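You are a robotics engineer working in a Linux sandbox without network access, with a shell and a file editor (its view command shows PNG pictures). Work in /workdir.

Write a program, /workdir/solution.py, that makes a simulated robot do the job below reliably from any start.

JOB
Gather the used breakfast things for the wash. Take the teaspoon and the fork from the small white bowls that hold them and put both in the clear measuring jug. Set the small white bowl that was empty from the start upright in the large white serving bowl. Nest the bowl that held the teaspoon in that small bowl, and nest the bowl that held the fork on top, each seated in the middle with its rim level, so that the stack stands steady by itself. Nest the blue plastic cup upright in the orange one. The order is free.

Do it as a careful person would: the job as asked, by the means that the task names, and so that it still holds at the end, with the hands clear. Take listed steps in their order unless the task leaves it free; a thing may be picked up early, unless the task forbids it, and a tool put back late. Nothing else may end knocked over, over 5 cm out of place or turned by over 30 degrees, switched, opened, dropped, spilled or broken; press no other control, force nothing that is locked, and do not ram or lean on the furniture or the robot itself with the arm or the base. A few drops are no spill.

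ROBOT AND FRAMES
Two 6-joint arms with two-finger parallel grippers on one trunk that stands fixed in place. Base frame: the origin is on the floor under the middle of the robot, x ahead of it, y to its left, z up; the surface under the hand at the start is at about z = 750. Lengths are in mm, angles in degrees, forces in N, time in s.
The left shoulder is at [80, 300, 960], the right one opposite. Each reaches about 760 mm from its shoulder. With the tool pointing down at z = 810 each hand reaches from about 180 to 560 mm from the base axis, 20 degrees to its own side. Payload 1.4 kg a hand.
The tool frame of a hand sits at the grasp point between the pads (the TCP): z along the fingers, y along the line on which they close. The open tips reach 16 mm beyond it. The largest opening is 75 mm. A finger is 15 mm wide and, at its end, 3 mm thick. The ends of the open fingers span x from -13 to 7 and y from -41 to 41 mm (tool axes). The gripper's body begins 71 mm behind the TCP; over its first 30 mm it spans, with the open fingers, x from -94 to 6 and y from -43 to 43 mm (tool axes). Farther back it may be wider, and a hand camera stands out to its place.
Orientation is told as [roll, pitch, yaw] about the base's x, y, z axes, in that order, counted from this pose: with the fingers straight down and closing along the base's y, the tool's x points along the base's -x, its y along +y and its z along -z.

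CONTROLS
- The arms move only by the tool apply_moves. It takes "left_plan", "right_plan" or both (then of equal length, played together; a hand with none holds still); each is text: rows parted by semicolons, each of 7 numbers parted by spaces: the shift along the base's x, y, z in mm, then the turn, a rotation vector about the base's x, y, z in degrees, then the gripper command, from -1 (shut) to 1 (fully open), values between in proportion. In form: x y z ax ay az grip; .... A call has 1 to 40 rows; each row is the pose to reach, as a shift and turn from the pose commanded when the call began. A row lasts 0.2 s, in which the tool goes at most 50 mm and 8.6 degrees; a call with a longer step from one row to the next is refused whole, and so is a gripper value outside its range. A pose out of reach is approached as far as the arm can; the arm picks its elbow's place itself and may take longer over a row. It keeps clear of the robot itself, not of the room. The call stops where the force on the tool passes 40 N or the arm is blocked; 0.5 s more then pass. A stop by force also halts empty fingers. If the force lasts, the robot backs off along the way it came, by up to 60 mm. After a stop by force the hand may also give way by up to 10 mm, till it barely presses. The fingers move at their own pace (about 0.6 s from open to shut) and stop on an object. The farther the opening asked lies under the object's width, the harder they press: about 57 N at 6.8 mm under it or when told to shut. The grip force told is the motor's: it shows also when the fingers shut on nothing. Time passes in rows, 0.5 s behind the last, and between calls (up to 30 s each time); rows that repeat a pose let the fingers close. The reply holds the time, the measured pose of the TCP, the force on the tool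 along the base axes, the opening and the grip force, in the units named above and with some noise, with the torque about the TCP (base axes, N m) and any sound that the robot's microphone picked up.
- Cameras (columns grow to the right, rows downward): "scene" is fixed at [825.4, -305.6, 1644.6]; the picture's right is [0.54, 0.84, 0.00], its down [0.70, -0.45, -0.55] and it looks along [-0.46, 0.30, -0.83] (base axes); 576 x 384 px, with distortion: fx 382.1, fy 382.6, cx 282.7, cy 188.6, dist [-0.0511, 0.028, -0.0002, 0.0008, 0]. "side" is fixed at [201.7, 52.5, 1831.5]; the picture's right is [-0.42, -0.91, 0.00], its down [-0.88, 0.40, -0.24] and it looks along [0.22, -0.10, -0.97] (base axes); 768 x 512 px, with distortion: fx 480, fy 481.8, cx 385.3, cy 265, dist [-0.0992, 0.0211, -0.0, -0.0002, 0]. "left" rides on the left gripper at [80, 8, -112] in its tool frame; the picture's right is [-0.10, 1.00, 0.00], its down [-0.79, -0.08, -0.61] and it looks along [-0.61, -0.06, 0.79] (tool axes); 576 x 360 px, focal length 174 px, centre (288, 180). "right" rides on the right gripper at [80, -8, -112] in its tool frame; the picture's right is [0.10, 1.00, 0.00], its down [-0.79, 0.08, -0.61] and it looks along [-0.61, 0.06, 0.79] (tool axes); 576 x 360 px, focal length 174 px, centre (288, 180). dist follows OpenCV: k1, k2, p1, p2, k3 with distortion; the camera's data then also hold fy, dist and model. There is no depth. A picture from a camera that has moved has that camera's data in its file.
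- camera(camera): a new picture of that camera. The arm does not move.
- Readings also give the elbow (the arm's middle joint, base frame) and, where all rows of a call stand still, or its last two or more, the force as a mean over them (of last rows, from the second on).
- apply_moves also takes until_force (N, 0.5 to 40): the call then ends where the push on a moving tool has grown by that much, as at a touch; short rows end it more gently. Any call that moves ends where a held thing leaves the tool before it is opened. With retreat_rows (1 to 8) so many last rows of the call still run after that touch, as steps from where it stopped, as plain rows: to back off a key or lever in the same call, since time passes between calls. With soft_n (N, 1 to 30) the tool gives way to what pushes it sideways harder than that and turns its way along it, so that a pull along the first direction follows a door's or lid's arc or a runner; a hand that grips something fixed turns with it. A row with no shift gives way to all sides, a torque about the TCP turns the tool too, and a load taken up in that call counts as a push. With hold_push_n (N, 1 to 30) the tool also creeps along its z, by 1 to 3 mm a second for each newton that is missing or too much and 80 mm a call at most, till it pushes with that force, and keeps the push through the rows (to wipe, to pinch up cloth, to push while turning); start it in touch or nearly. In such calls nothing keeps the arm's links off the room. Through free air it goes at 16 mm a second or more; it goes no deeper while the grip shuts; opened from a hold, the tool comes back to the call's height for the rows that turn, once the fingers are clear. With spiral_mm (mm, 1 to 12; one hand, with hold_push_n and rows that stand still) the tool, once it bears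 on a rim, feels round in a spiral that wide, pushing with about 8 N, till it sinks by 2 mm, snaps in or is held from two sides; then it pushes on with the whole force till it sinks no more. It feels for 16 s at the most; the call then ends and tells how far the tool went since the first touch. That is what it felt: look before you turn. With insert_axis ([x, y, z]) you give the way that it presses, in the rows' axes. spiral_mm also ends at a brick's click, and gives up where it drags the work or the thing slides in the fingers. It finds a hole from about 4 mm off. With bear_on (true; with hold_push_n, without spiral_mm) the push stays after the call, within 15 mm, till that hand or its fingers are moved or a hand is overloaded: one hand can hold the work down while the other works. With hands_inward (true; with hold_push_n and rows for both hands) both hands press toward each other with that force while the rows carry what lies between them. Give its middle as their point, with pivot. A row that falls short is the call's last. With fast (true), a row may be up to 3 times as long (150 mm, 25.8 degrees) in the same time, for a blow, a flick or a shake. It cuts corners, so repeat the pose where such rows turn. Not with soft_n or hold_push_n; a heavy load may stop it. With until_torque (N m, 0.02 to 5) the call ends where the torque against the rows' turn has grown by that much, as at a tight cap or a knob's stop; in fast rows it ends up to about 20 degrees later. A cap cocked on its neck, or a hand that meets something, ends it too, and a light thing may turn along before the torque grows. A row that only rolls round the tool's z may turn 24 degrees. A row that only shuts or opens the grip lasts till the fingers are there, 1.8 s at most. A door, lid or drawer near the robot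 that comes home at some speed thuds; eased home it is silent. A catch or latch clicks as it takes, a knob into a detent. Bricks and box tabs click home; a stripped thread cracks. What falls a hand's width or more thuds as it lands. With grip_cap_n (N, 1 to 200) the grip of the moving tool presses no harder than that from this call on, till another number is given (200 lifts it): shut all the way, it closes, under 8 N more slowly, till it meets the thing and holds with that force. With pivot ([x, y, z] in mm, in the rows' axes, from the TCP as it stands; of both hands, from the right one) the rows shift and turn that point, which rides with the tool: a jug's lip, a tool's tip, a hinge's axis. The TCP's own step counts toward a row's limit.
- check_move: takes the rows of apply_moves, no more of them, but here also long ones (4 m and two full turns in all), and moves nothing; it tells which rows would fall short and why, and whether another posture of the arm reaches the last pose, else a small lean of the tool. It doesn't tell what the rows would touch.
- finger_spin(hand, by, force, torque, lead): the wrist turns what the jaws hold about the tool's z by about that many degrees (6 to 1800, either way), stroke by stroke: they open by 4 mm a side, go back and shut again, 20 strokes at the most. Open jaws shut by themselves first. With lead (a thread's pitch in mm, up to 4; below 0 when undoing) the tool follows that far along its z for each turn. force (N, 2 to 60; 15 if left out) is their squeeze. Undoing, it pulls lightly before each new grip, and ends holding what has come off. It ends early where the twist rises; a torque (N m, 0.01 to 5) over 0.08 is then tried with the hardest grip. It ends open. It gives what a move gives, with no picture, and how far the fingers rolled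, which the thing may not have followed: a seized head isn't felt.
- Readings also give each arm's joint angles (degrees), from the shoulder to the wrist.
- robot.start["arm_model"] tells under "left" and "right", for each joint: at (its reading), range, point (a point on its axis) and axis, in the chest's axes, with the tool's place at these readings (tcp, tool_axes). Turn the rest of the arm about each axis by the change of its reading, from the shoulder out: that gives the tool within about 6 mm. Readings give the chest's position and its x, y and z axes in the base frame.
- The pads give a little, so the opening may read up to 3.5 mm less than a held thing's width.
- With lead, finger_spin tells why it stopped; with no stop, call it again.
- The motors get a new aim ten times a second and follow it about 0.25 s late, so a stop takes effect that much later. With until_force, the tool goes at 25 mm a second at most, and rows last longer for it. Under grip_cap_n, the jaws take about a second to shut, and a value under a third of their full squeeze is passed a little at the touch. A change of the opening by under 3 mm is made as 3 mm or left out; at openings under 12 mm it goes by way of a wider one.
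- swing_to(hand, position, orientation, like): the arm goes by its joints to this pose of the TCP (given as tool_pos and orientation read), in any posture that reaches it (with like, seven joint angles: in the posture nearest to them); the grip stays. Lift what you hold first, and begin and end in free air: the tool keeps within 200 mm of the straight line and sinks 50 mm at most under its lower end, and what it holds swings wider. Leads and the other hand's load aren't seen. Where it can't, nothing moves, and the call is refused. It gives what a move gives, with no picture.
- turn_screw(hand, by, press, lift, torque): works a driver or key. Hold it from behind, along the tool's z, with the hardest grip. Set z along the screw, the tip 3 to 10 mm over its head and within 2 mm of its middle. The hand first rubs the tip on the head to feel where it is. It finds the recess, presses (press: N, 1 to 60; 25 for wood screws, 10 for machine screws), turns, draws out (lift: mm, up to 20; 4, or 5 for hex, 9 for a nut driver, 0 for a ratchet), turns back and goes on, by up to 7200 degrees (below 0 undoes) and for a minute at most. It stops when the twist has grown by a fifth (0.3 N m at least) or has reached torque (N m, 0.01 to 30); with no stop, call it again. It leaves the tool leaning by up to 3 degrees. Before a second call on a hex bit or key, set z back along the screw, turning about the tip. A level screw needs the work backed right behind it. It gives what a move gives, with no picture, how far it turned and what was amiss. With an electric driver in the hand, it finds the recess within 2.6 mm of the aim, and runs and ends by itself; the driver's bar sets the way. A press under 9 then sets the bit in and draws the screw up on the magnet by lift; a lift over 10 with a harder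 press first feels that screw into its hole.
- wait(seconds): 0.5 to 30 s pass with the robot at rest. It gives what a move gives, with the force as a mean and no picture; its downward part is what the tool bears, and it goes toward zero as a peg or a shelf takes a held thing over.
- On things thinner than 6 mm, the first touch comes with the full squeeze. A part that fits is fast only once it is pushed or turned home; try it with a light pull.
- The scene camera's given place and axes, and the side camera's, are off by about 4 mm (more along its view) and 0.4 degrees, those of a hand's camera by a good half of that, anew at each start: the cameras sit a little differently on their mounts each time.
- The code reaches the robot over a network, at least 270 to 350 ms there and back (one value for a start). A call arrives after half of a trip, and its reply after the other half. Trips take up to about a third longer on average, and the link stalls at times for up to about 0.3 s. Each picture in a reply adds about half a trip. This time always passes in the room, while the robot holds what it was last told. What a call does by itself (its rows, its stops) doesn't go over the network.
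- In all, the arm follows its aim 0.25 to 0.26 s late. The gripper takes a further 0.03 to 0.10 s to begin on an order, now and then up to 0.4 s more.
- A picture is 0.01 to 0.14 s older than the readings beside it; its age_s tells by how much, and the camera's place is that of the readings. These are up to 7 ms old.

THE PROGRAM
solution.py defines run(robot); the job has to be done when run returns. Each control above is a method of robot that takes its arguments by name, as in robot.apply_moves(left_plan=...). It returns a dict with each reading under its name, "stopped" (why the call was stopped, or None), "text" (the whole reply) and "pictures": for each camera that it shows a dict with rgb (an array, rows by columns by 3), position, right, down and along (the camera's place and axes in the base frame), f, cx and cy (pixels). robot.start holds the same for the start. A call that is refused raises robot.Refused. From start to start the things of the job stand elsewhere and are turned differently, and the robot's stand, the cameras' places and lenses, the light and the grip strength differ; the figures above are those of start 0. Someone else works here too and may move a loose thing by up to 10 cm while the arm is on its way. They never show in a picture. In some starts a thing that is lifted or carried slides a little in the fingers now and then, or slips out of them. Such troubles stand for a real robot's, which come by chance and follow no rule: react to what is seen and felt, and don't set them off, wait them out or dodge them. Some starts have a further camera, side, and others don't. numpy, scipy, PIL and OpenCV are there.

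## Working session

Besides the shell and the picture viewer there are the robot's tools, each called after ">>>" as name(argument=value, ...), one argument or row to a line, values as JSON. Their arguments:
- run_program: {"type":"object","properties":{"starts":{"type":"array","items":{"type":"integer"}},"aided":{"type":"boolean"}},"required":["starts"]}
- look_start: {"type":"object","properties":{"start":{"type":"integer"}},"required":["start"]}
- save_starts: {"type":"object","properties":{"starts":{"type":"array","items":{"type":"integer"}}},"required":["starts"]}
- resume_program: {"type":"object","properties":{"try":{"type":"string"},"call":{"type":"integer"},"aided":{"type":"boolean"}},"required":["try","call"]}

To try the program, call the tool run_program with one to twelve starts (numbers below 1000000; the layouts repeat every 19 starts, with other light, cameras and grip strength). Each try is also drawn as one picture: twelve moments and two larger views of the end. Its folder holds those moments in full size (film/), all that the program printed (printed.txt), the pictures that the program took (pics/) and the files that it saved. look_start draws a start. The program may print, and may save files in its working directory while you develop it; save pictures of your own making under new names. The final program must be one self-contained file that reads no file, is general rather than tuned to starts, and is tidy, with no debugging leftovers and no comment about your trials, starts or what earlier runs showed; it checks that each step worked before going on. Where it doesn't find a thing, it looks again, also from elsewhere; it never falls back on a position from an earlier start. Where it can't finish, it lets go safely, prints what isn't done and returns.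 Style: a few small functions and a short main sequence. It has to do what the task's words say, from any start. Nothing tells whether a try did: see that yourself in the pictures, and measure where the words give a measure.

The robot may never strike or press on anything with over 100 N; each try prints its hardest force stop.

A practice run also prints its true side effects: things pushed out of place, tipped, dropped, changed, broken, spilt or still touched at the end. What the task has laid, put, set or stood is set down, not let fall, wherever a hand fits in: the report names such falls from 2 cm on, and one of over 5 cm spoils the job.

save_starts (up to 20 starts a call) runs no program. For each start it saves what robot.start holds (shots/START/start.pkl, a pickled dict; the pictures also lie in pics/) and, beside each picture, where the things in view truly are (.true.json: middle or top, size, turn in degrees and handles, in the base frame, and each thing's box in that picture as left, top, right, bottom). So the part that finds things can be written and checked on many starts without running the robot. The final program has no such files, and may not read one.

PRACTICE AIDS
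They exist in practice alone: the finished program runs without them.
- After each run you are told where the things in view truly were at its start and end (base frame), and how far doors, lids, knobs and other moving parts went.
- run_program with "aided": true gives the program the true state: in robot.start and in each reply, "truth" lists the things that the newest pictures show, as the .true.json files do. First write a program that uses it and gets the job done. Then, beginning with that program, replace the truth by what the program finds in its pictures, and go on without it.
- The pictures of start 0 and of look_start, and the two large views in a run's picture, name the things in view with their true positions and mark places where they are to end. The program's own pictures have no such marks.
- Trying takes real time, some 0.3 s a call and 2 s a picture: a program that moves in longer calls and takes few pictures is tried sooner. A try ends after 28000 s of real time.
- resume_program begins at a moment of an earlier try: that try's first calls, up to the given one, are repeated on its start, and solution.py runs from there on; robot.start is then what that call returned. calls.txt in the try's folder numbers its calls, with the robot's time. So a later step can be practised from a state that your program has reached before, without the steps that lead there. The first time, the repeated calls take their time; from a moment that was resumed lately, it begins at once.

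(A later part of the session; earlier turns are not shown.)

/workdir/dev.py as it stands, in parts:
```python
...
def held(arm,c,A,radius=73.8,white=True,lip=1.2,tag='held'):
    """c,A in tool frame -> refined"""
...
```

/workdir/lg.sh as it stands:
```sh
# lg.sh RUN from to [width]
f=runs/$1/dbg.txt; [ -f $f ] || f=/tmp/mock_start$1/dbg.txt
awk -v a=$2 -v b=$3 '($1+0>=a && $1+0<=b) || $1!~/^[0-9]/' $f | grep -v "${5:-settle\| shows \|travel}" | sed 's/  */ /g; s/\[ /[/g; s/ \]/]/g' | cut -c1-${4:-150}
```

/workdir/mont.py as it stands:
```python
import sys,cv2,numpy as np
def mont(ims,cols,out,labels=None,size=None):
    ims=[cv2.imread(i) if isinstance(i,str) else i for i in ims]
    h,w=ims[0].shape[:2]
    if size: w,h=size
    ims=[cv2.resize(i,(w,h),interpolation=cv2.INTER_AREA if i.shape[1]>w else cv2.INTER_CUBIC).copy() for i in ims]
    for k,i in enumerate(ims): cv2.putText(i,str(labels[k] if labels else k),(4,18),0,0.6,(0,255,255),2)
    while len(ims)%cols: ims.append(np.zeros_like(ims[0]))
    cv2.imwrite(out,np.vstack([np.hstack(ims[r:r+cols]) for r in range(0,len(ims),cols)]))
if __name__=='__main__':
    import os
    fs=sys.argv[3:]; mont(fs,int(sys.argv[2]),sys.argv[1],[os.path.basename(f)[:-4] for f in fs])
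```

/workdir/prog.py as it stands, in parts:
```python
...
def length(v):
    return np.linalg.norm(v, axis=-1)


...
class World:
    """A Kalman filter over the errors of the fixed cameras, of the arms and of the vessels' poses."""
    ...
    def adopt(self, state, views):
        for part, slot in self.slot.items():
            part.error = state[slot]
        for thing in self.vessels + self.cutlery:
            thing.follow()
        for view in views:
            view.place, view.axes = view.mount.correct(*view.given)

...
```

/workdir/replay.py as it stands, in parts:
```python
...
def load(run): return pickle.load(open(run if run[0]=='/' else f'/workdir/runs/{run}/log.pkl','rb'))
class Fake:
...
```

>>> run_program(
  starts=[3,6,7,8,9,10],
  aided=true,
)

```text
start 3: the program ran to its end; ended at 660 s after 479 calls; force stops 0; side effects: none; picture: runs/022_start3/film.png
truly, at the start (base frame, mm): teaspoon middle [380.0, 29.0, 814.0], turned -90.0 degrees; measuring jug middle [560.0, -45.0, 822.0], turned -90.0 degrees; fork middle [400.0, -180.0, 828.0], turned -90.0 degrees; cereal bowl middle [380.0, 240.0, 784.0], turned -90.0 degrees; serving bowl middle [600.0, 250.0, 800.0], turned -90.0 degrees; cereal bowl middle [380.0, 30.0, 784.0], turned -90.0 degrees; cereal bowl top [380.0, 240.0, 758.0], turned -90.0 degrees; cereal bowl middle [400.0, -180.0, 784.0], turned -90.0 degrees; bowl top [380.0, 30.0, 758.0], turned -90.0 degrees; plastic cup middle [538.0, -295.0, 800.0], turned 132.0 degrees; plastic beaker top [661.0, -255.0, 754.0], turned 92.0 degrees; plastic cup middle [661.0, -255.0, 800.0], turned 92.0 degrees; tumbler middle [610.0, -475.0, 796.0], turned -90.0 degrees; tumbler middle [622.0, -568.0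, 796.0], turned -90.0 degrees; microfibre cloth middle [715.0, 64.0, 768.0], its own corners [[606.0, 96.0, 755.0], [715.0, 60.0, 753.0], [763.0, 23.0, 753.0], [717.0, 60.0, 791.0]], 31% lying open
truly, at the end (base frame, mm): teaspoon middle [558.0, -35.0, 806.0], turned 132.0 degrees; measuring jug middle [560.0, -45.0, 822.0], turned -90.0 degrees; fork middle [573.0, -27.0, 836.0], turned -147.0 degrees; cereal bowl middle [604.0, 252.0, 792.0], turned -20.0 degrees; serving bowl middle [600.0, 250.0, 800.0], turned -90.0 degrees; cereal bowl middle [605.0, 248.0, 817.0], turned -21.0 degrees; cereal bowl middle [605.0, 248.0, 841.0], turned -86.0 degrees; bowl top [605.0, 248.0, 791.0], turned -21.0 degrees; plastic cup middle [663.0, -255.0, 844.0], turned 68.0 degrees; plastic beaker top [663.0, -255.0, 754.0], turned 93.0 degrees
calls 479 BAD 0 stops 0 |

start 6: the program ran to its end; ended at 656 s after 483 calls; force stops 0; side effects: none; picture: runs/022_start6/film.png
truly, at the start (base frame, mm): teaspoon middle [380.0, -71.0, 814.0], turned -90.0 degrees; measuring jug middle [560.0, -145.0, 822.0], turned -90.0 degrees; fork middle [400.0, -280.0, 828.0], turned -90.0 degrees; cereal bowl middle [380.0, 140.0, 784.0], turned -90.0 degrees; serving bowl middle [600.0, 150.0, 800.0], turned -90.0 degrees; cereal bowl middle [380.0, -70.0, 784.0], turned -90.0 degrees; cereal bowl top [380.0, 140.0, 758.0], turned -90.0 degrees; cereal bowl middle [400.0, -280.0, 784.0], turned -90.0 degrees; bowl top [380.0, -70.0, 758.0], turned -90.0 degrees; plastic cup middle [637.0, -448.0, 800.0], turned 8.0 degrees; plastic beaker top [670.0, -280.0, 754.0], turned -90.0 degrees; plastic cup middle [670.0, -280.0, 800.0], turned -90.0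 degrees; tumbler middle [610.0, -575.0, 796.0], turned -90.0 degrees; hanging loop middle [754.0, -104.0, 753.0]; microfibre cloth middle [715.0, -36.0, 768.0], its own corners [[606.0, -4.0, 755.0], [715.0, -40.0, 753.0], [763.0, -77.0, 753.0], [717.0, -40.0, 791.0]], 31% lying open; tumbler middle [622.0, -668.0, 796.0], turned -90.0 degrees
truly, at the end (base frame, mm): teaspoon middle [551.0, -108.0, 811.0], turned -145.0 degrees; measuring jug middle [560.0, -145.0, 822.0], turned -90.0 degrees; fork middle [572.0, -128.0, 836.0], turned -151.0 degrees; cereal bowl middle [604.0, 148.0, 792.0], turned -90.0 degrees; serving bowl middle [600.0, 150.0, 800.0], turned -90.0 degrees; cereal bowl middle [607.0, 149.0, 817.0], turned -20.0 degrees; cereal bowl middle [608.0, 149.0, 841.0], turned -76.0 degrees; bowl top [607.0, 149.0, 791.0], turned -20.0 degrees; plastic cup middle [674.0, -280.0, 845.0], turned -2.0 degrees; plastic beaker top [674.0, -280.0, 754.0], turned -87.0 degrees
calls 483 BAD 0 stops 0 | 200  small bowl is not where it was

start 7: the program ran to its end; ended at 652 s after 441 calls; force stops 0; side effects: none; picture: runs/022_start7/film.png
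truly, at the start (base frame, mm): teaspoon middle [380.0, 79.0, 814.0], turned -90.0 degrees; measuring jug middle [560.0, 5.0, 822.0], turned -90.0 degrees; fork middle [400.0, -130.0, 828.0], turned -90.0 degrees; cereal bowl middle [380.0, 290.0, 784.0], turned -90.0 degrees; serving bowl middle [600.0, 300.0, 800.0], turned -90.0 degrees; cereal bowl middle [380.0, 80.0, 784.0], turned -90.0 degrees; cereal bowl top [380.0, 290.0, 758.0], turned -90.0 degrees; cereal bowl middle [400.0, -130.0, 784.0], turned -90.0 degrees; bowl top [380.0, 80.0, 758.0], turned -90.0 degrees; plastic cup middle [541.0, -255.0, 800.0], turned -136.0 degrees; plastic beaker top [657.0, -161.0, 754.0], turned 110.0 degrees; tumbler middle [610.0, -425.0, 796.0], turned -90.0 degrees; plastic cup middle [657.0, -161.0, 800.0], turned 110.0 degrees; tumbler middle [622.0, -518.0, 796.0], turned -90.0 degrees; microfibre cloth middle [715.0, 114.0, 768.0], its own corners [[606.0, 146.0, 755.0], [715.0, 110.0, 753.0], [763.0, 73.0, 753.0], [717.0, 110.0, 791.0]], 31% lying open
truly, at the end (base frame, mm): teaspoon middle [554.0, 14.0, 805.0], turned 118.0 degrees; measuring jug middle [558.0, 5.0, 822.0], turned -92.0 degrees; fork middle [568.0, 25.0, 835.0], turned -148.0 degrees; cereal bowl middle [602.0, 300.0, 792.0], turned -29.0 degrees; serving bowl middle [600.0, 300.0, 800.0], turned -90.0 degrees; cereal bowl middle [603.0, 300.0, 817.0], turned -32.0 degrees; cereal bowl top [602.0, 300.0, 766.0], turned -29.0 degrees; cereal bowl middle [604.0, 301.0, 841.0], turned -42.0 degrees; bowl top [603.0, 300.0, 791.0], turned -32.0 degrees; plastic cup middle [659.0, -161.0, 846.0], turned -59.0 degrees; plastic beaker top [659.0, -161.0, 754.0], turned 111.0 degrees; tumbler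 middle [610.0, -425.0, 796.0], turned -90.0 degrees
calls 441 BAD 1 stops 0 |

start 8: the program ran to its end; ended at 611 s after 415 calls; force stops 0; side effects: none; picture: runs/022_start8/film.png
truly, at the start (base frame, mm): teaspoon middle [330.0, -71.0, 814.0], turned -90.0 degrees; measuring jug middle [504.0, -192.0, 822.0], turned -89.0 degrees; fork middle [350.0, -280.0, 828.0], turned -90.0 degrees; cereal bowl middle [330.0, 140.0, 784.0], turned -90.0 degrees; serving bowl middle [550.0, 150.0, 800.0], turned -90.0 degrees; cereal bowl middle [330.0, -70.0, 784.0], turned -90.0 degrees; cereal bowl top [330.0, 140.0, 758.0], turned -90.0 degrees; cereal bowl middle [350.0, -280.0, 784.0], turned -90.0 degrees; bowl top [330.0, -70.0, 758.0], turned -90.0 degrees; plastic cup middle [485.0, -414.0, 800.0], turned -116.0 degrees; plastic beaker top [607.0, -338.0, 754.0], turned -98.0 degrees; plastic cup middle [607.0, -338.0, 800.0], turned -98.0 degrees; tumbler middle [560.0, -575.0, 796.0], turned -90.0 degrees; hanging loop middle [704.0, -104.0, 753.0]; microfibre cloth middle [665.0, -36.0, 768.0], its own corners [[556.0, -4.0, 755.0], [665.0, -40.0, 753.0], [713.0, -77.0, 753.0], [667.0, -40.0, 791.0]], 31% lying open; tumbler middle [572.0, -668.0, 796.0], turned -90.0 degrees
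truly, at the end (base frame, mm): teaspoon middle [503.0, -184.0, 805.0], turned 146.0 degrees; measuring jug middle [504.0, -192.0, 822.0], turned -89.0 degrees; fork middle [518.0, -170.0, 837.0], turned -159.0 degrees; cereal bowl middle [552.0, 149.0, 792.0], turned -91.0 degrees; serving bowl middle [550.0, 150.0, 800.0], turned -90.0 degrees; cereal bowl middle [552.0, 151.0, 817.0], turned -42.0 degrees; cereal bowl top [552.0, 149.0, 766.0], turned -91.0 degrees; cereal bowl middle [555.0, 152.0, 841.0], turned -90.0 degrees; bowl top [552.0, 151.0, 791.0], turned -42.0 degrees; plastic cup middle [612.0, -337.0, 844.0], turned -42.0 degrees; plastic beaker top [612.0, -337.0, 754.0], turned -99.0 degrees; plastic cup middle [612.0, -337.0, 800.0], turned -99.0 degrees
calls 415 BAD 0 stops 0 |

start 9: the program ran to its end; ended at 651 s after 464 calls; force stops 0; side effects: none; picture: runs/022_start9/film.png
truly, at the start (base frame, mm): teaspoon middle [430.0, 79.0, 814.0], turned -90.0 degrees; measuring jug middle [591.0, 50.0, 822.0], turned 89.0 degrees; fork middle [450.0, -130.0, 828.0], turned -90.0 degrees; cereal bowl middle [430.0, 290.0, 784.0], turned -90.0 degrees; serving bowl middle [650.0, 300.0, 800.0], turned -90.0 degrees; cereal bowl middle [430.0, 80.0, 784.0], turned -90.0 degrees; cereal bowl top [430.0, 290.0, 758.0], turned -90.0 degrees; cereal bowl middle [450.0, -130.0, 784.0], turned -90.0 degrees; bowl top [430.0, 80.0, 758.0], turned -90.0 degrees; plastic cup middle [570.0, -291.0, 800.0], turned 28.0 degrees; plastic beaker top [711.0, -192.0, 754.0], turned -87.0 degrees; tumbler middle [660.0, -425.0, 796.0], turned -90.0 degrees; plastic cup middle [711.0, -192.0, 800.0], turned -87.0 degrees;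 tumbler middle [672.0, -518.0, 796.0], turned -90.0 degrees; microfibre cloth middle [765.0, 114.0, 768.0], its own corners [[656.0, 146.0, 755.0], [765.0, 110.0, 753.0], [813.0, 73.0, 753.0], [767.0, 110.0, 791.0]], 31% lying open
truly, at the end (base frame, mm): teaspoon middle [589.0, 30.0, 806.0], turned 131.0 degrees; measuring jug middle [591.0, 50.0, 822.0], turned 90.0 degrees; fork middle [602.0, 38.0, 835.0], turned -152.0 degrees; cereal bowl middle [650.0, 301.0, 792.0], turned -9.0 degrees; serving bowl middle [650.0, 300.0, 800.0], turned -90.0 degrees; cereal bowl middle [650.0, 299.0, 817.0], turned -31.0 degrees; cereal bowl middle [652.0, 300.0, 841.0], turned -45.0 degrees; bowl top [650.0, 299.0, 791.0], turned -31.0 degrees; plastic cup middle [714.0, -188.0, 846.0], turned -23.0 degrees; plastic beaker top [714.0, -188.0, 754.0], turned -86.0 degrees
calls 464 BAD 1 stops 0 |

start 10: the program ran to its end; ended at 590 s after 407 calls; force stops 0; side effects: none; picture: runs/022_start10/film.png
truly, at the start (base frame, mm): teaspoon middle [380.0, -71.0, 814.0], turned -90.0 degrees; measuring jug middle [552.0, -104.0, 822.0], turned 92.0 degrees; fork middle [400.0, -280.0, 828.0], turned -90.0 degrees; cereal bowl middle [380.0, 140.0, 784.0], turned -90.0 degrees; serving bowl middle [600.0, 150.0, 800.0], turned -90.0 degrees; cereal bowl middle [380.0, -70.0, 784.0], turned -90.0 degrees; cereal bowl top [380.0, 140.0, 758.0], turned -90.0 degrees; cereal bowl middle [400.0, -280.0, 784.0], turned -90.0 degrees; bowl top [380.0, -70.0, 758.0], turned -90.0 degrees; plastic cup middle [538.0, -326.0, 800.0], turned 53.0 degrees; plastic beaker top [670.0, -280.0, 754.0], turned -90.0 degrees; plastic cup middle [670.0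, -280.0, 800.0], turned -90.0 degrees; tumbler middle [610.0, -575.0, 796.0], turned -90.0 degrees; hanging loop middle [754.0, -104.0, 753.0]; microfibre cloth middle [715.0, -36.0, 768.0], its own corners [[606.0, -4.0, 755.0], [715.0, -40.0, 753.0], [763.0, -77.0, 753.0], [717.0, -40.0, 791.0]], 31% lying open; tumbler middle [622.0, -668.0, 796.0], turned -90.0 degrees
truly, at the end (base frame, mm): teaspoon middle [563.0, -132.0, 808.0], turned -165.0 degrees; measuring jug middle [552.0, -104.0, 822.0], turned 92.0 degrees; fork middle [562.0, -108.0, 836.0], turned -159.0 degrees; cereal bowl middle [604.0, 152.0, 792.0], turned -35.0 degrees; serving bowl middle [600.0, 150.0, 800.0], turned -90.0 degrees; cereal bowl middle [606.0, 151.0, 817.0], turned -93.0 degrees; cereal bowl top [604.0, 152.0, 766.0], turned -35.0 degrees; cereal bowl middle [609.0, 152.0, 841.0], turned -75.0 degrees; bowl top [606.0, 151.0, 791.0], turned -93.0 degrees; plastic cup middle [672.0, -280.0, 845.0], turned 97.0 degrees; plastic beaker top [672.0, -280.0, 754.0], turned -91.0 degrees
calls 407 BAD 0 stops 0 |
```

```bash
cd /workdir; cp prog.py prog_v4.py
cat > held.py <<'E'
import sys,glob,replay as R,prog as P,numpy as np
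def state(L,it):
    w=P.World(R.Fake(L)); S=it['after']; T=w.vessels+w.cutlery
    for a,(q,o,seen) in zip(w.arms,S['arms']): a.q,a.opening=q,o
    for t,(laid,arm,inside,seat,lost) in zip(T,S['things']): t.laid,t.arm,t.lost=laid,None if arm is None else w.arms[arm],lost
    w.adopt(S['state'].copy(),[]); return w
NAME={'small bowl':'cereal bowl','blue cup':'plastic cup'}
for d in sorted(sum([glob.glob(f'runs/{r}*') for r in sys.argv[1:]],[])):
    L=R.load(d[5:]); out={}
    for it in L['items']:
        if all(t[1] is None for t in it['after']['things']): continue
        w=state(L,it); tr=[t for v in it['views'] for t in v['truth']]
        t=next(t for t in w.vessels+w.cutlery if t.arm)
        sv=[x for x in tr if x['name']=='serving bowl']; off=np.array(sv[0]['centre'])-w.serving.centre+[0,0,49.5] if sv else 0
        c=t.centre+t.axes@(t.middle if t in w.cutlery else -t.height/2*P.UP)+off
        cand=[x for x in tr if x['name']==NAME.get(t.name,t.name)]
        if not cand: continue
        x=min(cand,key=lambda x:P.length(x['centre']-c)); e=np.array(x['centre'])-c
        out.setdefault((w.vessels+w.cutlery).index(t),[]).append((P.length(e),x['tilt']-(np.degrees(np.arccos(abs(t.axes[2,2])))),t.arm.opening,t.name,t.arm.name))
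    print(d[5:],' | '.join(f"{v[0][3][:4]} {v[0][4][0]} e{np.median([x[0] for x in v]):.0f}/{max(x[0] for x in v):.0f} t{max((x[1] for x in v),key=abs):.0f} o{min(x[2] for x in v):.0f}" for v in out.values()))
E
OMP_NUM_THREADS=1 python3 held.py 021 022
```

```text
021_start0 fork r e14/15 t-3 o9 | teas l e6/6 t3 o8 | smal l e1/1 t-1 o4 | smal l e0/1 t-1 o4 | smal l e1/2 t1 o5 | blue r e2/3 t-0 o4
021_start1 fork r e11/11 t0 o9 | teas l e5/6 t3 o8 | smal l e1/2 t1 o4 | smal l e1/3 t1 o3 | smal l e1/4 t-1 o4 | blue r e2/3 t1 o5
021_start2 fork r e6/7 t18 o9 | teas l e7/9 t20 o2 | smal l e1/2 t1 o4 | smal l e1/2 t0 o4 | smal l e1/4 t-1 o4 | blue r e3/4 t1 o4
021_start5 fork r e7/8 t-1 o9 | teas l e6/7 t2 o8 | smal l e1/2 t-1 o4 | smal l e1/3 t-1 o4 | smal l e1/1 t1 o3 | blue r e2/3 t1 o5
022_start10 fork r e13/15 t-2 o9 | teas r e10/14 t33 o1 | smal l e1/1 t1 o4 | smal l e1/3 t-0 o4 | smal l e1/5 t-1 o4 | blue r e5/5 t1 o4
022_start3 fork r e13/14 t1 o9 | teas l e8/9 t22 o2 | smal l e1/2 t-1 o3 | smal l e1/1 t-1 o3 | smal l e1/1 t1 o4 | blue r e1/2 t1 o4
022_start6 fork r e14/17 t0 o9 | teas r e8/9 t2 o7 | smal l e1/1 t1 o3 | smal l e1/1 t-1 o3 | smal l e1/2 t-1 o4 | blue r e2/3 t1 o5
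022_start7 fork r e12/13 t0 o9 | teas l e15/16 t-5 o7 | smal l e1/2 t-0 o3 | smal l e2/2 t1 o4 | smal l e1/2 t1 o5 | blue r e2/3 t2 o4
022_start8 fork r e17/19 t1 o9 | teas r e11/11 t-3 o8 | smal l e2/2 t1 o3 | smal l e1/1 t1 o5 | smal l e1/5 t1 o3 | blue r e5/6 t1 o4
022_start9 fork r e13/14 t-1 o9 | teas l e9/10 t-5 o8 | smal l e1/1 t1 o4 | smal l e1/1 t-0 o3 | smal l e1/1 t1 o4 | blue r e2/4 t1 o6
```

```bash
cd /workdir; for r in 021_start2 022_start3 022_start10; do n=$(grep "STEP teaspoon$" runs/$r/dbg.txt | cut -d' ' -f1);  m=$(grep "STEP small" runs/$r/dbg.txt | cut -d' ' -f1); ./lg.sh $r $n $m 150 "settle\| shows \|travel\|closely\|state\|STEP\|look sc" | sed 's/ d \[[^]]*\]//; s/ sc [0-9.]*//; s/ si [0-9.]*//; s/look [a-z]* \[[^]]*\]//; s/\] \[-[0-9. -]*\]$/]/; s/teaspoon//' | tr '\n' ';' | cut -c1-1300; echo; echo; done
```

```text
104  o 19.7 0.89;104 search fork jug 0.32 [629.1 -44.6 884.7] outside 0.41 [693.9 -208. 847.6];109 grip left -29.0 [-4. 0. 12.4] 18.0;112  o 25.4 0.74;112 track  0.58 [381.9 70. 806.3] [0.2 -0. -0.2] 2.1;115  o 25.4 0.80;115 track  0.57 [382. 70.5 806.9] [0.2 0.5 0.6] 2.3;118  o 25.4 0.90;118 track  0.57 [381.6 70.4 806.6] [-0.4 -0.1 -0.3] 0.85;121  o 25.4 0.86;121 track  0.56 [381.5 69.9 805.8] [-0.1 -0.5 -0.8] 0.12;121 at [-0.2 -0.3 2.8];126 seat 115 -15.3;129 T teasp[581,-72,981] y166 t97 z911 cerea[381,30,784] y-89 t0 z750;134 T teasp[575,-81,978] y172 t98 z907;135  o 1.50 0.71;135 off 145 [-2.2 -0.2 0.9];138 T teasp[576,-76,923] y171 t98 z852;139  o 1.50 0.66;139 off 95 [1. 4.4 -5.];142 T teasp[574,-78,886] y171 t98 z815;143  o 1.50 0.73;143 off 50 [-0.7 -0.8 2.1];146 T teasp[572,-78,858] y171 t98 z787;147  o 1.50 0.72;147 off 22 [-0.6 0.3 2.2];150 T teasp[573,-75,834] y170 t98 z763;151  o 1.50 0.69;151 off 0 [-0.2 -1.3 -0.8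];161 T teasp[575,-84,807] y164 t50 z749 measu[573,-59,822] y99 t0 z750 fork[604,-51,847] y-140 t78 z750;166  o 19.7 0.83;169  o 19.7 0.86;169 search  jug 0.32 [615.6 -93. 833.8] outside 0.42 [623.9 -152. 887.2];


114  o 20.2 0.88;114 search fork jug 0.33 [599.6 -13.9 871.] outside 0.41 [660. -182.3 862.9];120 grip left -28.5 [-4. 0. 12.4] 18.0;123  o 26.3 0.82;123 track  0.57 [380. 71.9 809.1] [-1.2 -0.4 2.9] 1.05;126  o 26.3 0.82;126 track  0.58 [380.3 71.9 808.1] [0.3 -0. -1.1] 1.05;129  o 26.3 0.87;129 track  0.58 [380.2 72.3 808.8] [-0.1 0.4 0.7] 0.96;132  o 26.3 0.81;132 track  0.55 [380.2 72.1 807.3] [-0. -0.2 -1.5] -0.73;132 at [-1.6 0.6 -0.8];137 seat 121 -7.7;140 T teasp[558,-30,986] y133 t94 z916;146 T teasp[558,-28,982] y130 t95 z911;148  o 2.2 0.89;148 off 145 [0.2 1.3 3.9];151 T teasp[554,-26,923] y132 t94 z852;153  o 2.2 0.86;153 off 95 [-1.9 1.6 -5.5];156 T teasp[554,-29,885] y131 t94 z814;158  o 2.2 0.82;158 off 50 [0.3 -1.9 1.3];161 T teasp[552,-24,855] y132 t94 z785;163  o 2.2 0.82;163 off 22 [-1.5 2. -0.];166 T teasp[553,-27,835] y131 t94 z765 fork[573,-27,836] y-147 t62 z745;168  o 2.2 0.73;168 off 0 [-0.6 -3.6 1.9];178 T teasp[558,-35,806] y132 t49 z748;184  o 20.2 0.83;187  o 20.2 0.87;187 search  jug 0.27 [580.1 -70.5 857.8] outside 0.29 [541.5 -61.7 878.5];


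104  o 19.8 0.79;104 search fork jug 0.34 [581.2 -90.3 875.9] outside 0.40 [621.7 -69.3 880.6];109 grip right -28.9 [-2.7 0. 12.7] 12.0;112  o 25.9 0.78;112 track  0.60 [374. -24.5 809.] [-0.7 0.1 2.4] 0.66;115  o 25.9 0.83;115 track  0.60 [374.7 -25.3 806.6] [0.7 -0.8 -2.4] 3.1;118  o 25.9 0.85;118 track  0.61 [374.3 -25.4 808.9] [-0.4 -0. 2.3] 1.59;121  o 25.9 0.86;121 track  0.61 [374.4 -25.2 805.8] [0.1 0.1 -3.1] 2.3;121 at [-1. -0.5 2.2];126 seat 135 -9.9;129 T teasp[565,-120,993] y-177 t97 z926;134 T teasp[563,-126,978] y-177 t96 z911;135 T teasp[563,-127,978] y-177 t96 z911;135  o 1.30 0.79;135 off 145 [-1.6 -0.3 0.8];138 T teasp[563,-128,925] y-177 t97 z859;139  o 1.30 0.80;139 off 95 [-3.5 -0.2 0.2];142 T teasp[565,-130,880] y-178 t97 z814;143  o 1.30 0.72;143 off 50 [-0.2 -1.1 0.4];146 T teasp[565,-130,852] y-177 t97 z785;147 T teasp[565,-130,851] y-177 t97 z785;147  o 1.30 0.71;147 off 22 [0.8 0.1 -0.5];150 T teasp[565,-132,830] y-178 t97 z764;151  o 1.30 0.69;151 off 0 [2. -0.8 -0.3];161 T teasp[563,-132,808] y-165 t117 z747;166  o 19.5 0.80;169  o 19.5 0.83;169 search  jug 0.30 [586.3 -119.9 854.9] outside 0.34 [648.4 -221. 857.8];
```

>>> run_program(
  starts=[11,12,13,14,15,16,17],
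  aided=true,
)

```text
start 11: the program ran to its end; ended at 572 s after 405 calls; force stops 0; side effects: none; picture: runs/023_start11/film.png
truly, at the start (base frame, mm): teaspoon middle [430.0, -21.0, 814.0], turned -90.0 degrees; measuring jug middle [610.0, -95.0, 822.0], turned -90.0 degrees; fork middle [450.0, -230.0, 828.0], turned -90.0 degrees; cereal bowl middle [430.0, 190.0, 784.0], turned -90.0 degrees; serving bowl middle [650.0, 200.0, 800.0], turned -90.0 degrees; cereal bowl middle [430.0, -20.0, 784.0], turned -90.0 degrees; cereal bowl top [430.0, 190.0, 758.0], turned -90.0 degrees; cereal bowl middle [450.0, -230.0, 784.0], turned -90.0 degrees; bowl top [430.0, -20.0, 758.0], turned -90.0 degrees; plastic cup middle [570.0, -454.0, 800.0], turned 86.0 degrees; plastic beaker top [641.0, -236.0, 754.0], turned -89.0 degrees; plastic cup middle [641.0, -236.0, 800.0], turned -89.0 degrees; tumbler middle [660.0, -525.0, 796.0], turned -90.0 degrees; tumbler middle [672.0, -618.0, 796.0], turned -90.0 degrees
truly, at the end (base frame, mm): teaspoon middle [625.0, -67.0, 816.0], turned 179.0 degrees; measuring jug middle [608.0, -95.0, 822.0], turned -92.0 degrees; fork middle [620.0, -79.0, 836.0], turned -166.0 degrees; cereal bowl middle [654.0, 200.0, 792.0], turned -93.0 degrees; serving bowl middle [650.0, 200.0, 800.0], turned -90.0 degrees; cereal bowl middle [656.0, 199.0, 817.0], turned -91.0 degrees; cereal bowl top [654.0, 200.0, 766.0], turned -93.0 degrees; cereal bowl middle [658.0, 196.0, 841.0], turned -56.0 degrees; bowl top [656.0, 199.0, 791.0], turned -91.0 degrees; plastic cup middle [643.0, -236.0, 846.0], turned 78.0 degrees; plastic beaker top [643.0, -236.0, 754.0], turned -91.0 degrees
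calls 405 BAD 0 stops 0 |

start 12: the program ran to its end; ended at 653 s after 471 calls; force stops 0; side effects: none; picture: runs/023_start12/film.png
truly, at the start (base frame, mm): teaspoon middle [430.0, -21.0, 814.0], turned -90.0 degrees; measuring jug middle [642.0, -111.0, 822.0], turned 171.0 degrees; fork middle [450.0, -230.0, 828.0], turned -90.0 degrees; cereal bowl middle [430.0, 190.0, 784.0], turned -90.0 degrees; serving bowl middle [650.0, 200.0, 800.0], turned -90.0 degrees; cereal bowl middle [430.0, -20.0, 784.0], turned -90.0 degrees; cereal bowl top [430.0, 190.0, 758.0], turned -90.0 degrees; cereal bowl middle [450.0, -230.0, 784.0], turned -90.0 degrees; bowl top [430.0, -20.0, 758.0], turned -90.0 degrees; plastic cup middle [583.0, -243.0, 800.0], turned -15.0 degrees; plastic beaker top [711.0, -272.0, 754.0], turned 96.0 degrees; plastic cup middle [711.0, -272.0, 800.0], turned 96.0 degrees; tumbler middle [660.0, -525.0, 796.0], turned -90.0 degrees; tumbler middle [672.0, -618.0, 796.0], turned -90.0 degrees
truly, at the end (base frame, mm): teaspoon middle [660.0, -99.0, 808.0], turned 169.0 degrees; measuring jug middle [638.0, -111.0, 822.0], turned 167.0 degrees; fork middle [663.0, -109.0, 835.0], turned -157.0 degrees; cereal bowl middle [653.0, 202.0, 792.0], turned -20.0 degrees; serving bowl middle [650.0, 200.0, 800.0], turned -90.0 degrees; cereal bowl middle [655.0, 203.0, 817.0], turned -52.0 degrees; cereal bowl top [653.0, 202.0, 766.0], turned -20.0 degrees; cereal bowl middle [659.0, 204.0, 841.0], turned -52.0 degrees; bowl top [655.0, 203.0, 791.0], turned -52.0 degrees; plastic cup middle [713.0, -272.0, 844.0], turned -60.0 degrees; plastic beaker top [713.0, -272.0, 754.0], turned 96.0 degrees
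calls 471 BAD 0 stops 0 |

start 13: the program ran to its end; ended at 586 s after 407 calls; force stops 0; side effects: none; picture: runs/023_start13/film.png
truly, at the start (base frame, mm): teaspoon middle [330.0, -71.0, 814.0], turned -90.0 degrees; measuring jug middle [494.0, -94.0, 822.0], turned 80.0 degrees; fork middle [350.0, -280.0, 828.0], turned -90.0 degrees; cereal bowl middle [330.0, 140.0, 784.0], turned -90.0 degrees; serving bowl middle [550.0, 150.0, 800.0], turned -90.0 degrees; cereal bowl middle [330.0, -70.0, 784.0], turned -90.0 degrees; cereal bowl top [330.0, 140.0, 758.0], turned -90.0 degrees; cereal bowl middle [350.0, -280.0, 784.0], turned -90.0 degrees; bowl top [330.0, -70.0, 758.0], turned -90.0 degrees; plastic cup middle [581.0, -390.0, 800.0], turned -116.0 degrees; plastic beaker top [498.0, -270.0, 754.0], turned 40.0 degrees; plastic cup middle [498.0, -270.0, 800.0], turned 40.0 degrees; tumbler middle [560.0, -575.0, 796.0], turned -90.0 degrees; hanging loop middle [704.0, -104.0, 753.0]; microfibre cloth middle [665.0, -36.0, 768.0], its own corners [[556.0, -4.0, 755.0], [665.0, -40.0, 753.0], [713.0, -77.0, 753.0], [667.0, -40.0, 791.0]], 31% lying open; tumbler middle [572.0, -668.0, 796.0], turned -90.0 degrees
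truly, at the end (base frame, mm): teaspoon middle [492.0, -117.0, 806.0], turned 162.0 degrees; measuring jug middle [495.0, -94.0, 822.0], turned 80.0 degrees; fork middle [505.0, -104.0, 836.0], turned -144.0 degrees; cereal bowl middle [551.0, 149.0, 792.0], turned -86.0 degrees; serving bowl middle [550.0, 150.0, 800.0], turned -90.0 degrees; cereal bowl middle [551.0, 150.0, 817.0], turned -56.0 degrees; cereal bowl top [551.0, 149.0, 766.0], turned -86.0 degrees; cereal bowl middle [553.0, 151.0, 841.0], turned -88.0 degrees; bowl top [551.0, 150.0, 791.0], turned -56.0 degrees; plastic cup middle [500.0, -270.0, 844.0], turned -121.0 degrees; plastic beaker top [501.0, -270.0, 754.0], turned 34.0 degrees; plastic cup middle [501.0, -270.0, 800.0], turned 34.0 degrees
calls 407 BAD 0 stops 0 |

start 14: the program ran to its end; ended at 752 s after 488 calls; force stops 0; side effects: none; picture: runs/023_start14/film.png
truly, at the start (base frame, mm): teaspoon middle [430.0, -21.0, 814.0], turned -90.0 degrees; measuring jug middle [605.0, -87.0, 822.0], turned -88.0 degrees; fork middle [450.0, -230.0, 828.0], turned -90.0 degrees; cereal bowl middle [430.0, 190.0, 784.0], turned -90.0 degrees; serving bowl middle [650.0, 200.0, 800.0], turned -90.0 degrees; cereal bowl middle [430.0, -20.0, 784.0], turned -90.0 degrees; cereal bowl top [430.0, 190.0, 758.0], turned -90.0 degrees; cereal bowl middle [450.0, -230.0, 784.0], turned -90.0 degrees; bowl top [430.0, -20.0, 758.0], turned -90.0 degrees; plastic cup middle [622.0, -251.0, 800.0], turned 93.0 degrees; plastic beaker top [719.0, -242.0, 754.0], turned -180.0 degrees; plastic cup middle [719.0, -242.0, 800.0], turned -180.0 degrees; tumbler middle [660.0, -525.0, 796.0], turned -90.0 degrees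; tumbler middle [672.0, -618.0, 796.0], turned -90.0 degrees
truly, at the end (base frame, mm): teaspoon middle [614.0, -76.0, 806.0], turned -126.0 degrees; measuring jug middle [605.0, -87.0, 822.0], turned -87.0 degrees; fork middle [612.0, -63.0, 836.0], turned -147.0 degrees; cereal bowl middle [654.0, 197.0, 792.0], turned -81.0 degrees; serving bowl middle [650.0, 200.0, 800.0], turned -90.0 degrees; cereal bowl middle [656.0, 196.0, 817.0], turned -65.0 degrees; cereal bowl top [654.0, 197.0, 766.0], turned -81.0 degrees; cereal bowl middle [660.0, 196.0, 841.0], turned -47.0 degrees; bowl top [656.0, 196.0, 791.0], turned -65.0 degrees; plastic cup middle [720.0, -242.0, 844.0], turned 106.0 degrees; plastic beaker top [721.0, -242.0, 754.0], turned 180.0 degrees
calls 488 BAD 1 stops 0 | 126  teaspoon is not in the fingers 158  teaspoon is not in the fingers

start 15: the program ran to its end; ended at 649 s after 464 calls; force stops 0; side effects: none; picture: runs/023_start15/film.png
truly, at the start (base frame, mm): teaspoon middle [430.0, 79.0, 814.0], turned -90.0 degrees; measuring jug middle [581.0, 54.0, 822.0], turned 91.0 degrees; fork middle [450.0, -130.0, 828.0], turned -90.0 degrees; cereal bowl middle [430.0, 290.0, 784.0], turned -90.0 degrees; serving bowl middle [650.0, 300.0, 800.0], turned -90.0 degrees; cereal bowl middle [430.0, 80.0, 784.0], turned -90.0 degrees; cereal bowl top [430.0, 290.0, 758.0], turned -90.0 degrees; cereal bowl middle [450.0, -130.0, 784.0], turned -90.0 degrees; bowl top [430.0, 80.0, 758.0], turned -90.0 degrees; plastic cup middle [655.0, -310.0, 800.0], turned 22.0 degrees; plastic beaker top [656.0, -207.0, 754.0], turned 94.0 degrees; plastic cup middle [656.0, -207.0, 800.0], turned 94.0 degrees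; tumbler middle [660.0, -425.0, 796.0], turned -90.0 degrees; tumbler middle [672.0, -518.0, 796.0], turned -90.0 degrees; microfibre cloth middle [765.0, 114.0, 768.0], its own corners [[656.0, 146.0, 755.0], [765.0, 110.0, 753.0], [813.0, 73.0, 753.0], [767.0, 110.0, 791.0]], 31% lying open
truly, at the end (base frame, mm): teaspoon middle [583.0, 36.0, 805.0], turned 157.0 degrees; measuring jug middle [581.0, 54.0, 822.0], turned 91.0 degrees; fork middle [593.0, 51.0, 838.0], turned -148.0 degrees; cereal bowl middle [653.0, 302.0, 792.0], turned -10.0 degrees; serving bowl middle [650.0, 300.0, 800.0], turned -90.0 degrees; cereal bowl middle [656.0, 304.0, 817.0], turned 7.0 degrees; cereal bowl top [653.0, 302.0, 766.0], turned -10.0 degrees; cereal bowl middle [658.0, 305.0, 841.0], turned -51.0 degrees; bowl top [656.0, 304.0, 791.0], turned 7.0 degrees; plastic cup middle [659.0, -207.0, 845.0], turned 9.0 degrees; plastic beaker top [659.0, -207.0, 754.0], turned 91.0 degrees
calls 464 BAD 2 stops 0 |

start 16: the program ran to its end; ended at 636 s after 427 calls; force stops 0; side effects: none; picture: runs/023_start16/film.png
truly, at the start (base frame, mm): teaspoon middle [430.0, 79.0, 814.0], turned -90.0 degrees; measuring jug middle [610.0, 5.0, 822.0], turned -90.0 degrees; fork middle [450.0, -130.0, 828.0], turned -90.0 degrees; cereal bowl middle [430.0, 290.0, 784.0], turned -90.0 degrees; serving bowl middle [650.0, 300.0, 800.0], turned -90.0 degrees; cereal bowl middle [430.0, 80.0, 784.0], turned -90.0 degrees; cereal bowl top [430.0, 290.0, 758.0], turned -90.0 degrees; cereal bowl middle [450.0, -130.0, 784.0], turned -90.0 degrees; bowl top [430.0, 80.0, 758.0], turned -90.0 degrees; plastic cup middle [702.0, -280.0, 800.0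], turned -138.0 degrees; plastic beaker top [690.0, -132.0, 754.0], turned -89.0 degrees; tumbler middle [660.0, -425.0, 796.0], turned -90.0 degrees; plastic cup middle [690.0, -132.0, 800.0], turned -89.0 degrees; tumbler middle [672.0, -518.0, 796.0], turned -90.0 degrees; microfibre cloth middle [765.0, 114.0, 768.0], its own corners [[656.0, 146.0, 755.0], [765.0, 110.0, 753.0], [813.0, 73.0, 753.0], [767.0, 110.0, 791.0]], 31% lying open
truly, at the end (base frame, mm): teaspoon middle [608.0, 17.0, 806.0], turned 171.0 degrees; measuring jug middle [608.0, 9.0, 822.0], turned -84.0 degrees; fork middle [620.0, 38.0, 840.0], turned -143.0 degrees; cereal bowl middle [651.0, 303.0, 792.0], turned -23.0 degrees; serving bowl middle [650.0, 300.0, 800.0], turned -90.0 degrees; cereal bowl middle [654.0, 302.0, 817.0], turned -20.0 degrees; cereal bowl top [651.0, 303.0, 766.0], turned -23.0 degrees; cereal bowl middle [657.0, 303.0, 841.0], turned -50.0 degrees; bowl top [654.0, 302.0, 791.0], turned -20.0 degrees; plastic cup middle [695.0, -129.0, 845.0], turned -102.0 degrees; plastic beaker top [695.0, -129.0, 754.0], turned -84.0 degrees
calls 427 BAD 0 stops 0 |

start 17: the program ran to its end; ended at 344 s after 201 calls; force stops 0; side effects: none; picture: runs/023_start17/film.png
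truly, at the start (base frame, mm): teaspoon middle [430.0, -21.0, 814.0], turned -90.0 degrees; measuring jug middle [644.0, -113.0, 822.0], turned -10.0 degrees; fork middle [450.0, -230.0, 828.0], turned -90.0 degrees; cereal bowl middle [430.0, 190.0, 784.0], turned -90.0 degrees; serving bowl middle [650.0, 200.0, 800.0], turned -90.0 degrees; cereal bowl middle [430.0, -20.0, 784.0], turned -90.0 degrees; cereal bowl top [430.0, 190.0, 758.0], turned -90.0 degrees; cereal bowl middle [450.0, -230.0, 784.0], turned -90.0 degrees; bowl top [430.0, -20.0, 758.0], turned -90.0 degrees; plastic cup middle [620.0, -382.0, 800.0], turned 42.0 degrees; plastic beaker top [713.0, -256.0, 754.0], turned 170.0 degrees; plastic cup middle [713.0, -256.0, 800.0], turned 170.0 degrees; tumbler middle [660.0, -525.0, 796.0], turned -90.0 degrees; tumbler middle [672.0, -618.0, 796.0], turned -90.0 degrees
truly, at the end (base frame, mm): teaspoon middle [407.0, -5.0, 793.0], turned 158.0 degrees; measuring jug middle [644.0, -113.0, 822.0], turned -10.0 degrees; fork middle [639.0, -101.0, 836.0], turned -157.0 degrees; cereal bowl middle [430.0, 190.0, 784.0], turned -90.0 degrees; serving bowl middle [650.0, 200.0, 800.0], turned -90.0 degrees; cereal bowl middle [429.0, -21.0, 784.0], turned -93.0 degrees; cereal bowl top [430.0, 190.0, 758.0], turned -90.0 degrees; cereal bowl middle [450.0, -230.0, 784.0], turned -90.0 degrees; bowl top [429.0, -21.0, 758.0], turned -93.0 degrees; plastic cup middle [620.0, -382.0, 800.0], turned 42.0 degrees; plastic beaker top [713.0, -256.0, 754.0], turned 170.0 degrees
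Not done: teaspoon
calls 201 BAD 0 stops 0 | 128  teaspoon is not in the fingers 157  teaspoon is not where it was 178  teaspoon is not where it was 193  teaspoon is out of reach 198  teaspoon is out of reach 201  teaspoon is out of reach
```

```bash
cd /workdir; for r in 023_start14 023_start17; do n=$(grep "STEP teaspoon$" runs/$r/dbg.txt | cut -d' ' -f1);  ./lg.sh $r $((n+1)) $((n+95)) 150 "settle\| shows \|travel\|closely\|state\|STEP\|look sc\| off " | sed 's/ d \[[^]]*\]//; s/ sc [0-9.]*//; s/ si [0-9.]*//; s/look [a-z]* \[[^]]*\]//; s/teaspoon//' | tr '\n' ';' | cut -c1-2100; echo; echo; done
```

```text
109 grip right -62.8 [6.6 0. 12.9] 6.0;112  o 25.9 0.81;112 track  0.62 [425.7 22.4 808.3] [-0.2 -0.7 1.3] 2.5;115  o 25.9 0.80;115 track  0.61 [426.4 22.6 807.1] [0.7 0.2 -1.2] 2.5;118  o 25.9 0.79;118 track  0.61 [426.1 21.9 806.6] [-0.4 -0.7 -0.5] -0.14;121  o 25.9 0.87;121 track  0.63 [425.8 22. 806.7] [-0.2 0.1 0.1] 0.15;124  o 25.9 0.85;124 track  0.65 [425.7 21.8 807.5] [-0.1 -0.2 0.9] 0.91;124 at [1.6 0.3 1.7];126 TROUBLE the  is not in the fingers;138  o 20.0 0.84;141  o 20.0 0.84;141 search  jug 0.17 [602.9 -111.7 855.7] outside 0.61 [426.3 22.5 807.];141 grip right -59.2 [6.6 0. 12.9] 6.0;144  o 25.9 0.84;144 track  0.63 [425.6 22.8 809.3] [-0.7 0.3 2.3] 1.83;147  o 25.9 0.84;147 track  0.62 [426.2 22.2 807.5] [0.6 -0.5 -1.8] 2.1;150  o 25.9 0.82;150 track  0.62 [426.5 21.9 807.9] [0.3 -0.3 0.4] 1.54;153  o 25.9 0.83;153 track  0.65 [426. 21.8 807.2] [-0.4 -0.1 -0.7] 1.66;156  o 25.9 0.81;156 track  0.65 [425.5 21.6 808.1] [-0.5 -0.2 0.9] 1.13;156 at [1.8 -0.2 -0.7];158 TROUBLE the  is not in the fingers;165 T teasp[430,-21,815] y-89 t24 z801;170  o 20.0 0.86;173  o 20.0 0.84;173 search  jug 0.16 [587.5 -20.5 871.] outside 0.52 [427.3 23.8 808.];173 grip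 right -53.3 [-0.5 0. 5.] 6.0;176  o 25.9 0.80;176 track  0.60 [427.8 22.7 805.3] [0.6 -1.1 -2.7] 1.93;179  o 25.9 0.77;179 track  0.60 [427.6 22.4 807.] [-0.3 -0.2 1.7] 0.82;182  o 25.9 0.82;182 track  0.60 [428.3 21.5 805.6] [0.7 -1. -1.4] 1.37;185 T teasp[430,-21,814] y-90 t24 z801;185  o 25.9 0.84;185 track  0.60 [428.9 20.7 802.5] [0.6 -0.8 -3.1] 3.6;188  o 25.9 0.83;188 track  0.60 [427.1 23.3 806.8] [-1.8 2.6 4.3] -0.62;190 at [2.9 -1.8 -2.4];195 seat 126 -43.0;198 T teasp[610,-78,1001] y-161 t69 z932 cerea[428,-18,784] y-94 t0 z750;


109 grip right -44.2 [-2.7 0. 12.7] 12.0;112  o 26.2 0.83;112 track  0.65 [424.8 22.1 808.6] [-0.4 0.8 1.2] 0.37;115  o 26.2 0.83;115 track  0.63 [425. 21.7 809.2] [0.2 -0.4 0.6] -1.69;118  o 26.2 0.85;118 track  0.64 [425. 21.5 808.1] [0.1 -0.2 -1.1] -0.89;121  o 26.2 0.84;121 track  0.63 [424.3 21.8 808.] [-0.7 0.2 -0.1] -1.76;124 T teasp[430,-21,814] y-90 t1 z807;124  o 26.2 0.85;124 track  0.66 [424.8 21.2 806.7] [0.5 -0.5 -1.3] 1.31;126 at [-2. -0.3 3.2];128 TROUBLE the  is not in the fingers;135 T teasp[407,-30,793] y-149 t146 z748 cerea[430,-19,784] y-91 t0 z750;140  o 20.0 0.86;143  o 20.0 0.79;143 search  jug 0.20 [576.5 -103.3 868.7] outside 0.36 [435.6 -13.1 768.5];143 grip left -186.4 [0. 0. 13.] 0.00;148  o 26.2 0.84;148 track  0.45 [433.3 -13. 771.2] [-2.3 0.1 2.7] 24.5;151  o 26.2 0.86;151 track  0.44 [434. -12.6 771.6] [0.7 0.4 0.4] 23.2;154 T teasp[408,-25,798] y-153 t141 z748 cerea[432,-17,787] y-92 t5 z743;154  o 26.2 0.75;154 track  0.41 [434.5 -12.4 770.2] [0.4 0.1 -1.4] 24.2;157 T teasp[424,-3,816] y-175 t117 z749 cerea[444,-3,797] y-91 t31 z714;157  o 26.2 0.63;157 track  0.32 [436.4 -10.4 767.2] [1.9 2. -3.] 25.4;157 TROUBLE the  is not where it was;164 T teasp[401,-22,793] y-161 t146 z749 cerea[428,-19,784]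 y-95 t0 z750;166 grip left -192.7 [0. 0. 13.] 0.00;169  o 26.2 0.86;169 track  0.35 [428.6 -12.1 773.1] [-7.8 -1.7 5.9] 25.7;172  o 26.2 0.88;172 track  0.39 [427.1 -13.5 772.1] [-1.5 -1.4 -1.] 25.3;175 T teasp[403,-16,798] y-166 t142 z749 cerea[429,-15,787] y-97 t6 z743;175  o 26.2 0.78;175 track  0.36 [426.7 -12.6 773.3] [-0.4 0.9 1.2] 24.3;178 T teasp[420,17,809] y148 t122 z749 cerea[442,1,797] y-92 t34 z712;178  o 26.0 0.70;178 track  0.18 [428.5 -11.6 772.1] [1.8 1. -1.2] 23.8;178 TROUBLE the  is not where it was;185 T teasp[407,-5,793] y158 t146 z749 cerea[429,-21,784] y-93 t0 z750;190  o 20.0 0.87;193  o 20.0 0.81;193 search  jug 0.21 [623. -64.6 872.2] outside 0.35 [436.3 -22.5 771.1];193 grip right -210.3 [18. 0. 13.] 0.00;193 TROUBLE the  is out of reach;198 grip right -210.5 [18. 0. 13.] 0.00;198 TROUBLE the  is out of reach;
```

```bash
cd /workdir; cat > an26.py <<'E'
import sys,glob,replay as R,prog as P,numpy as np
for d in sorted(sum([glob.glob(f'runs/{r}*') for r in sys.argv[1:]],[])):
    L=R.load(d[5:]); out=[]; prev=None; M=L['moves']
    for i,(c,k,r) in enumerate(M):
        arm=[x for x in k if x.endswith('_plan')][0][:-5]; g=float(k[arm+'_plan'].split()[-1])
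        if g==-1 and prev!=-1:
            ax=P.Rotation.from_euler('xyz',r[arm+'_orientation'],degrees=True).as_matrix()@P.TOOL_DOWN
            ops=[m[2][arm+'_opening'] for m in M[i:i+6]]
            if r[arm+'_tool_pos'][2]<835 and r[arm+'_tool_pos'][0]<520 and abs(ax[0,1])>.7 and len(out)<4 and abs(ax[1,0])>.8:
                out.append(f"{arm[0]} roll{np.degrees(np.arcsin(ax[2,1])):.0f} o{ops[0]:.1f},{ops[1]:.1f},{ops[-1]:.1f} F{r[arm+'_grasp_force']:.0f}")
        prev=g
    print(d[5:],' | '.join(out))
E
python3 an26.py 021 022 023; python3 replay.py 023_start14 viz/a.png 3 124 156 188
```

```text
021_start0 r roll-6 o8.9,8.9,8.9 F58 | l roll0 o7.9,7.9,7.6 F57
021_start1 r roll-13 o9.2,9.2,9.1 F55 | l roll-0 o8.1,8.1,8.1 F55
021_start2 r roll-11 o8.4,8.6,8.6 F52 | l roll2 o1.7,1.5,1.5 F52
021_start5 r roll-8 o9.0,9.0,9.0 F55 | l roll2 o7.6,7.6,7.6 F56 | l roll14 o4.5,4.5,4.5 F55
022_start10 r roll-6 o8.6,8.6,9.0 F52 | r roll-6 o1.3,1.3,1.3 F52 | l roll19 o3.8,3.8,3.8 F52
022_start3 r roll-12 o9.4,9.4,9.4 F56 | l roll1 o2.2,2.2,2.2 F56
022_start6 r roll-5 o8.8,8.8,8.8 F57 | r roll-7 o7.1,7.1,6.9 F57 | l roll-16 o3.1,3.1,3.1 F57
022_start7 r roll-10 o9.2,9.2,9.2 F58 | l roll-7 o7.3,7.3,7.3 F58
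022_start8 r roll-10 o9.2,9.2,9.2 F54 | r roll-10 o7.8,7.8,7.8 F54 | l roll18 o3.0,3.0,3.0 F54
022_start9 r roll-21 o8.6,8.6,8.6 F51 | l roll1 o8.3,7.9,7.9 F51
023_start11 r roll-12 o9.0,9.0,9.0 F50 | r roll-22 o8.0,8.0,8.0 F50 | l roll18 o3.8,3.8,3.8 F50 | l roll18 o4.4,4.2,3.8 F50
023_start12 r roll-10 o8.4,8.4,8.4 F55 | r roll-20 o1.5,1.5,1.5 F55
023_start13 r roll-21 o8.4,8.4,8.4 F59 | r roll-9 o7.7,7.7,7.7 F59 | l roll18 o3.8,3.8,3.8 F59
023_start14 r roll-6 o8.9,8.9,8.9 F52 | r roll-16 o0.0,0.0,20.0 F40 | r roll-16 o0.0,0.0,20.0 F40 | r roll-16 o7.8,7.8,7.8 F52
023_start15 r roll-7 o8.4,8.4,8.4 F50 | l roll1 o7.8,7.8,7.8 F50
023_start16 r roll-6 o9.2,9.2,9.2 F56 | l roll-2 o2.5,2.5,2.3 F56
023_start17 r roll-14 o9.2,9.1,9.2 F55 | r roll-24 o0.0,0.0,20.0 F41
```

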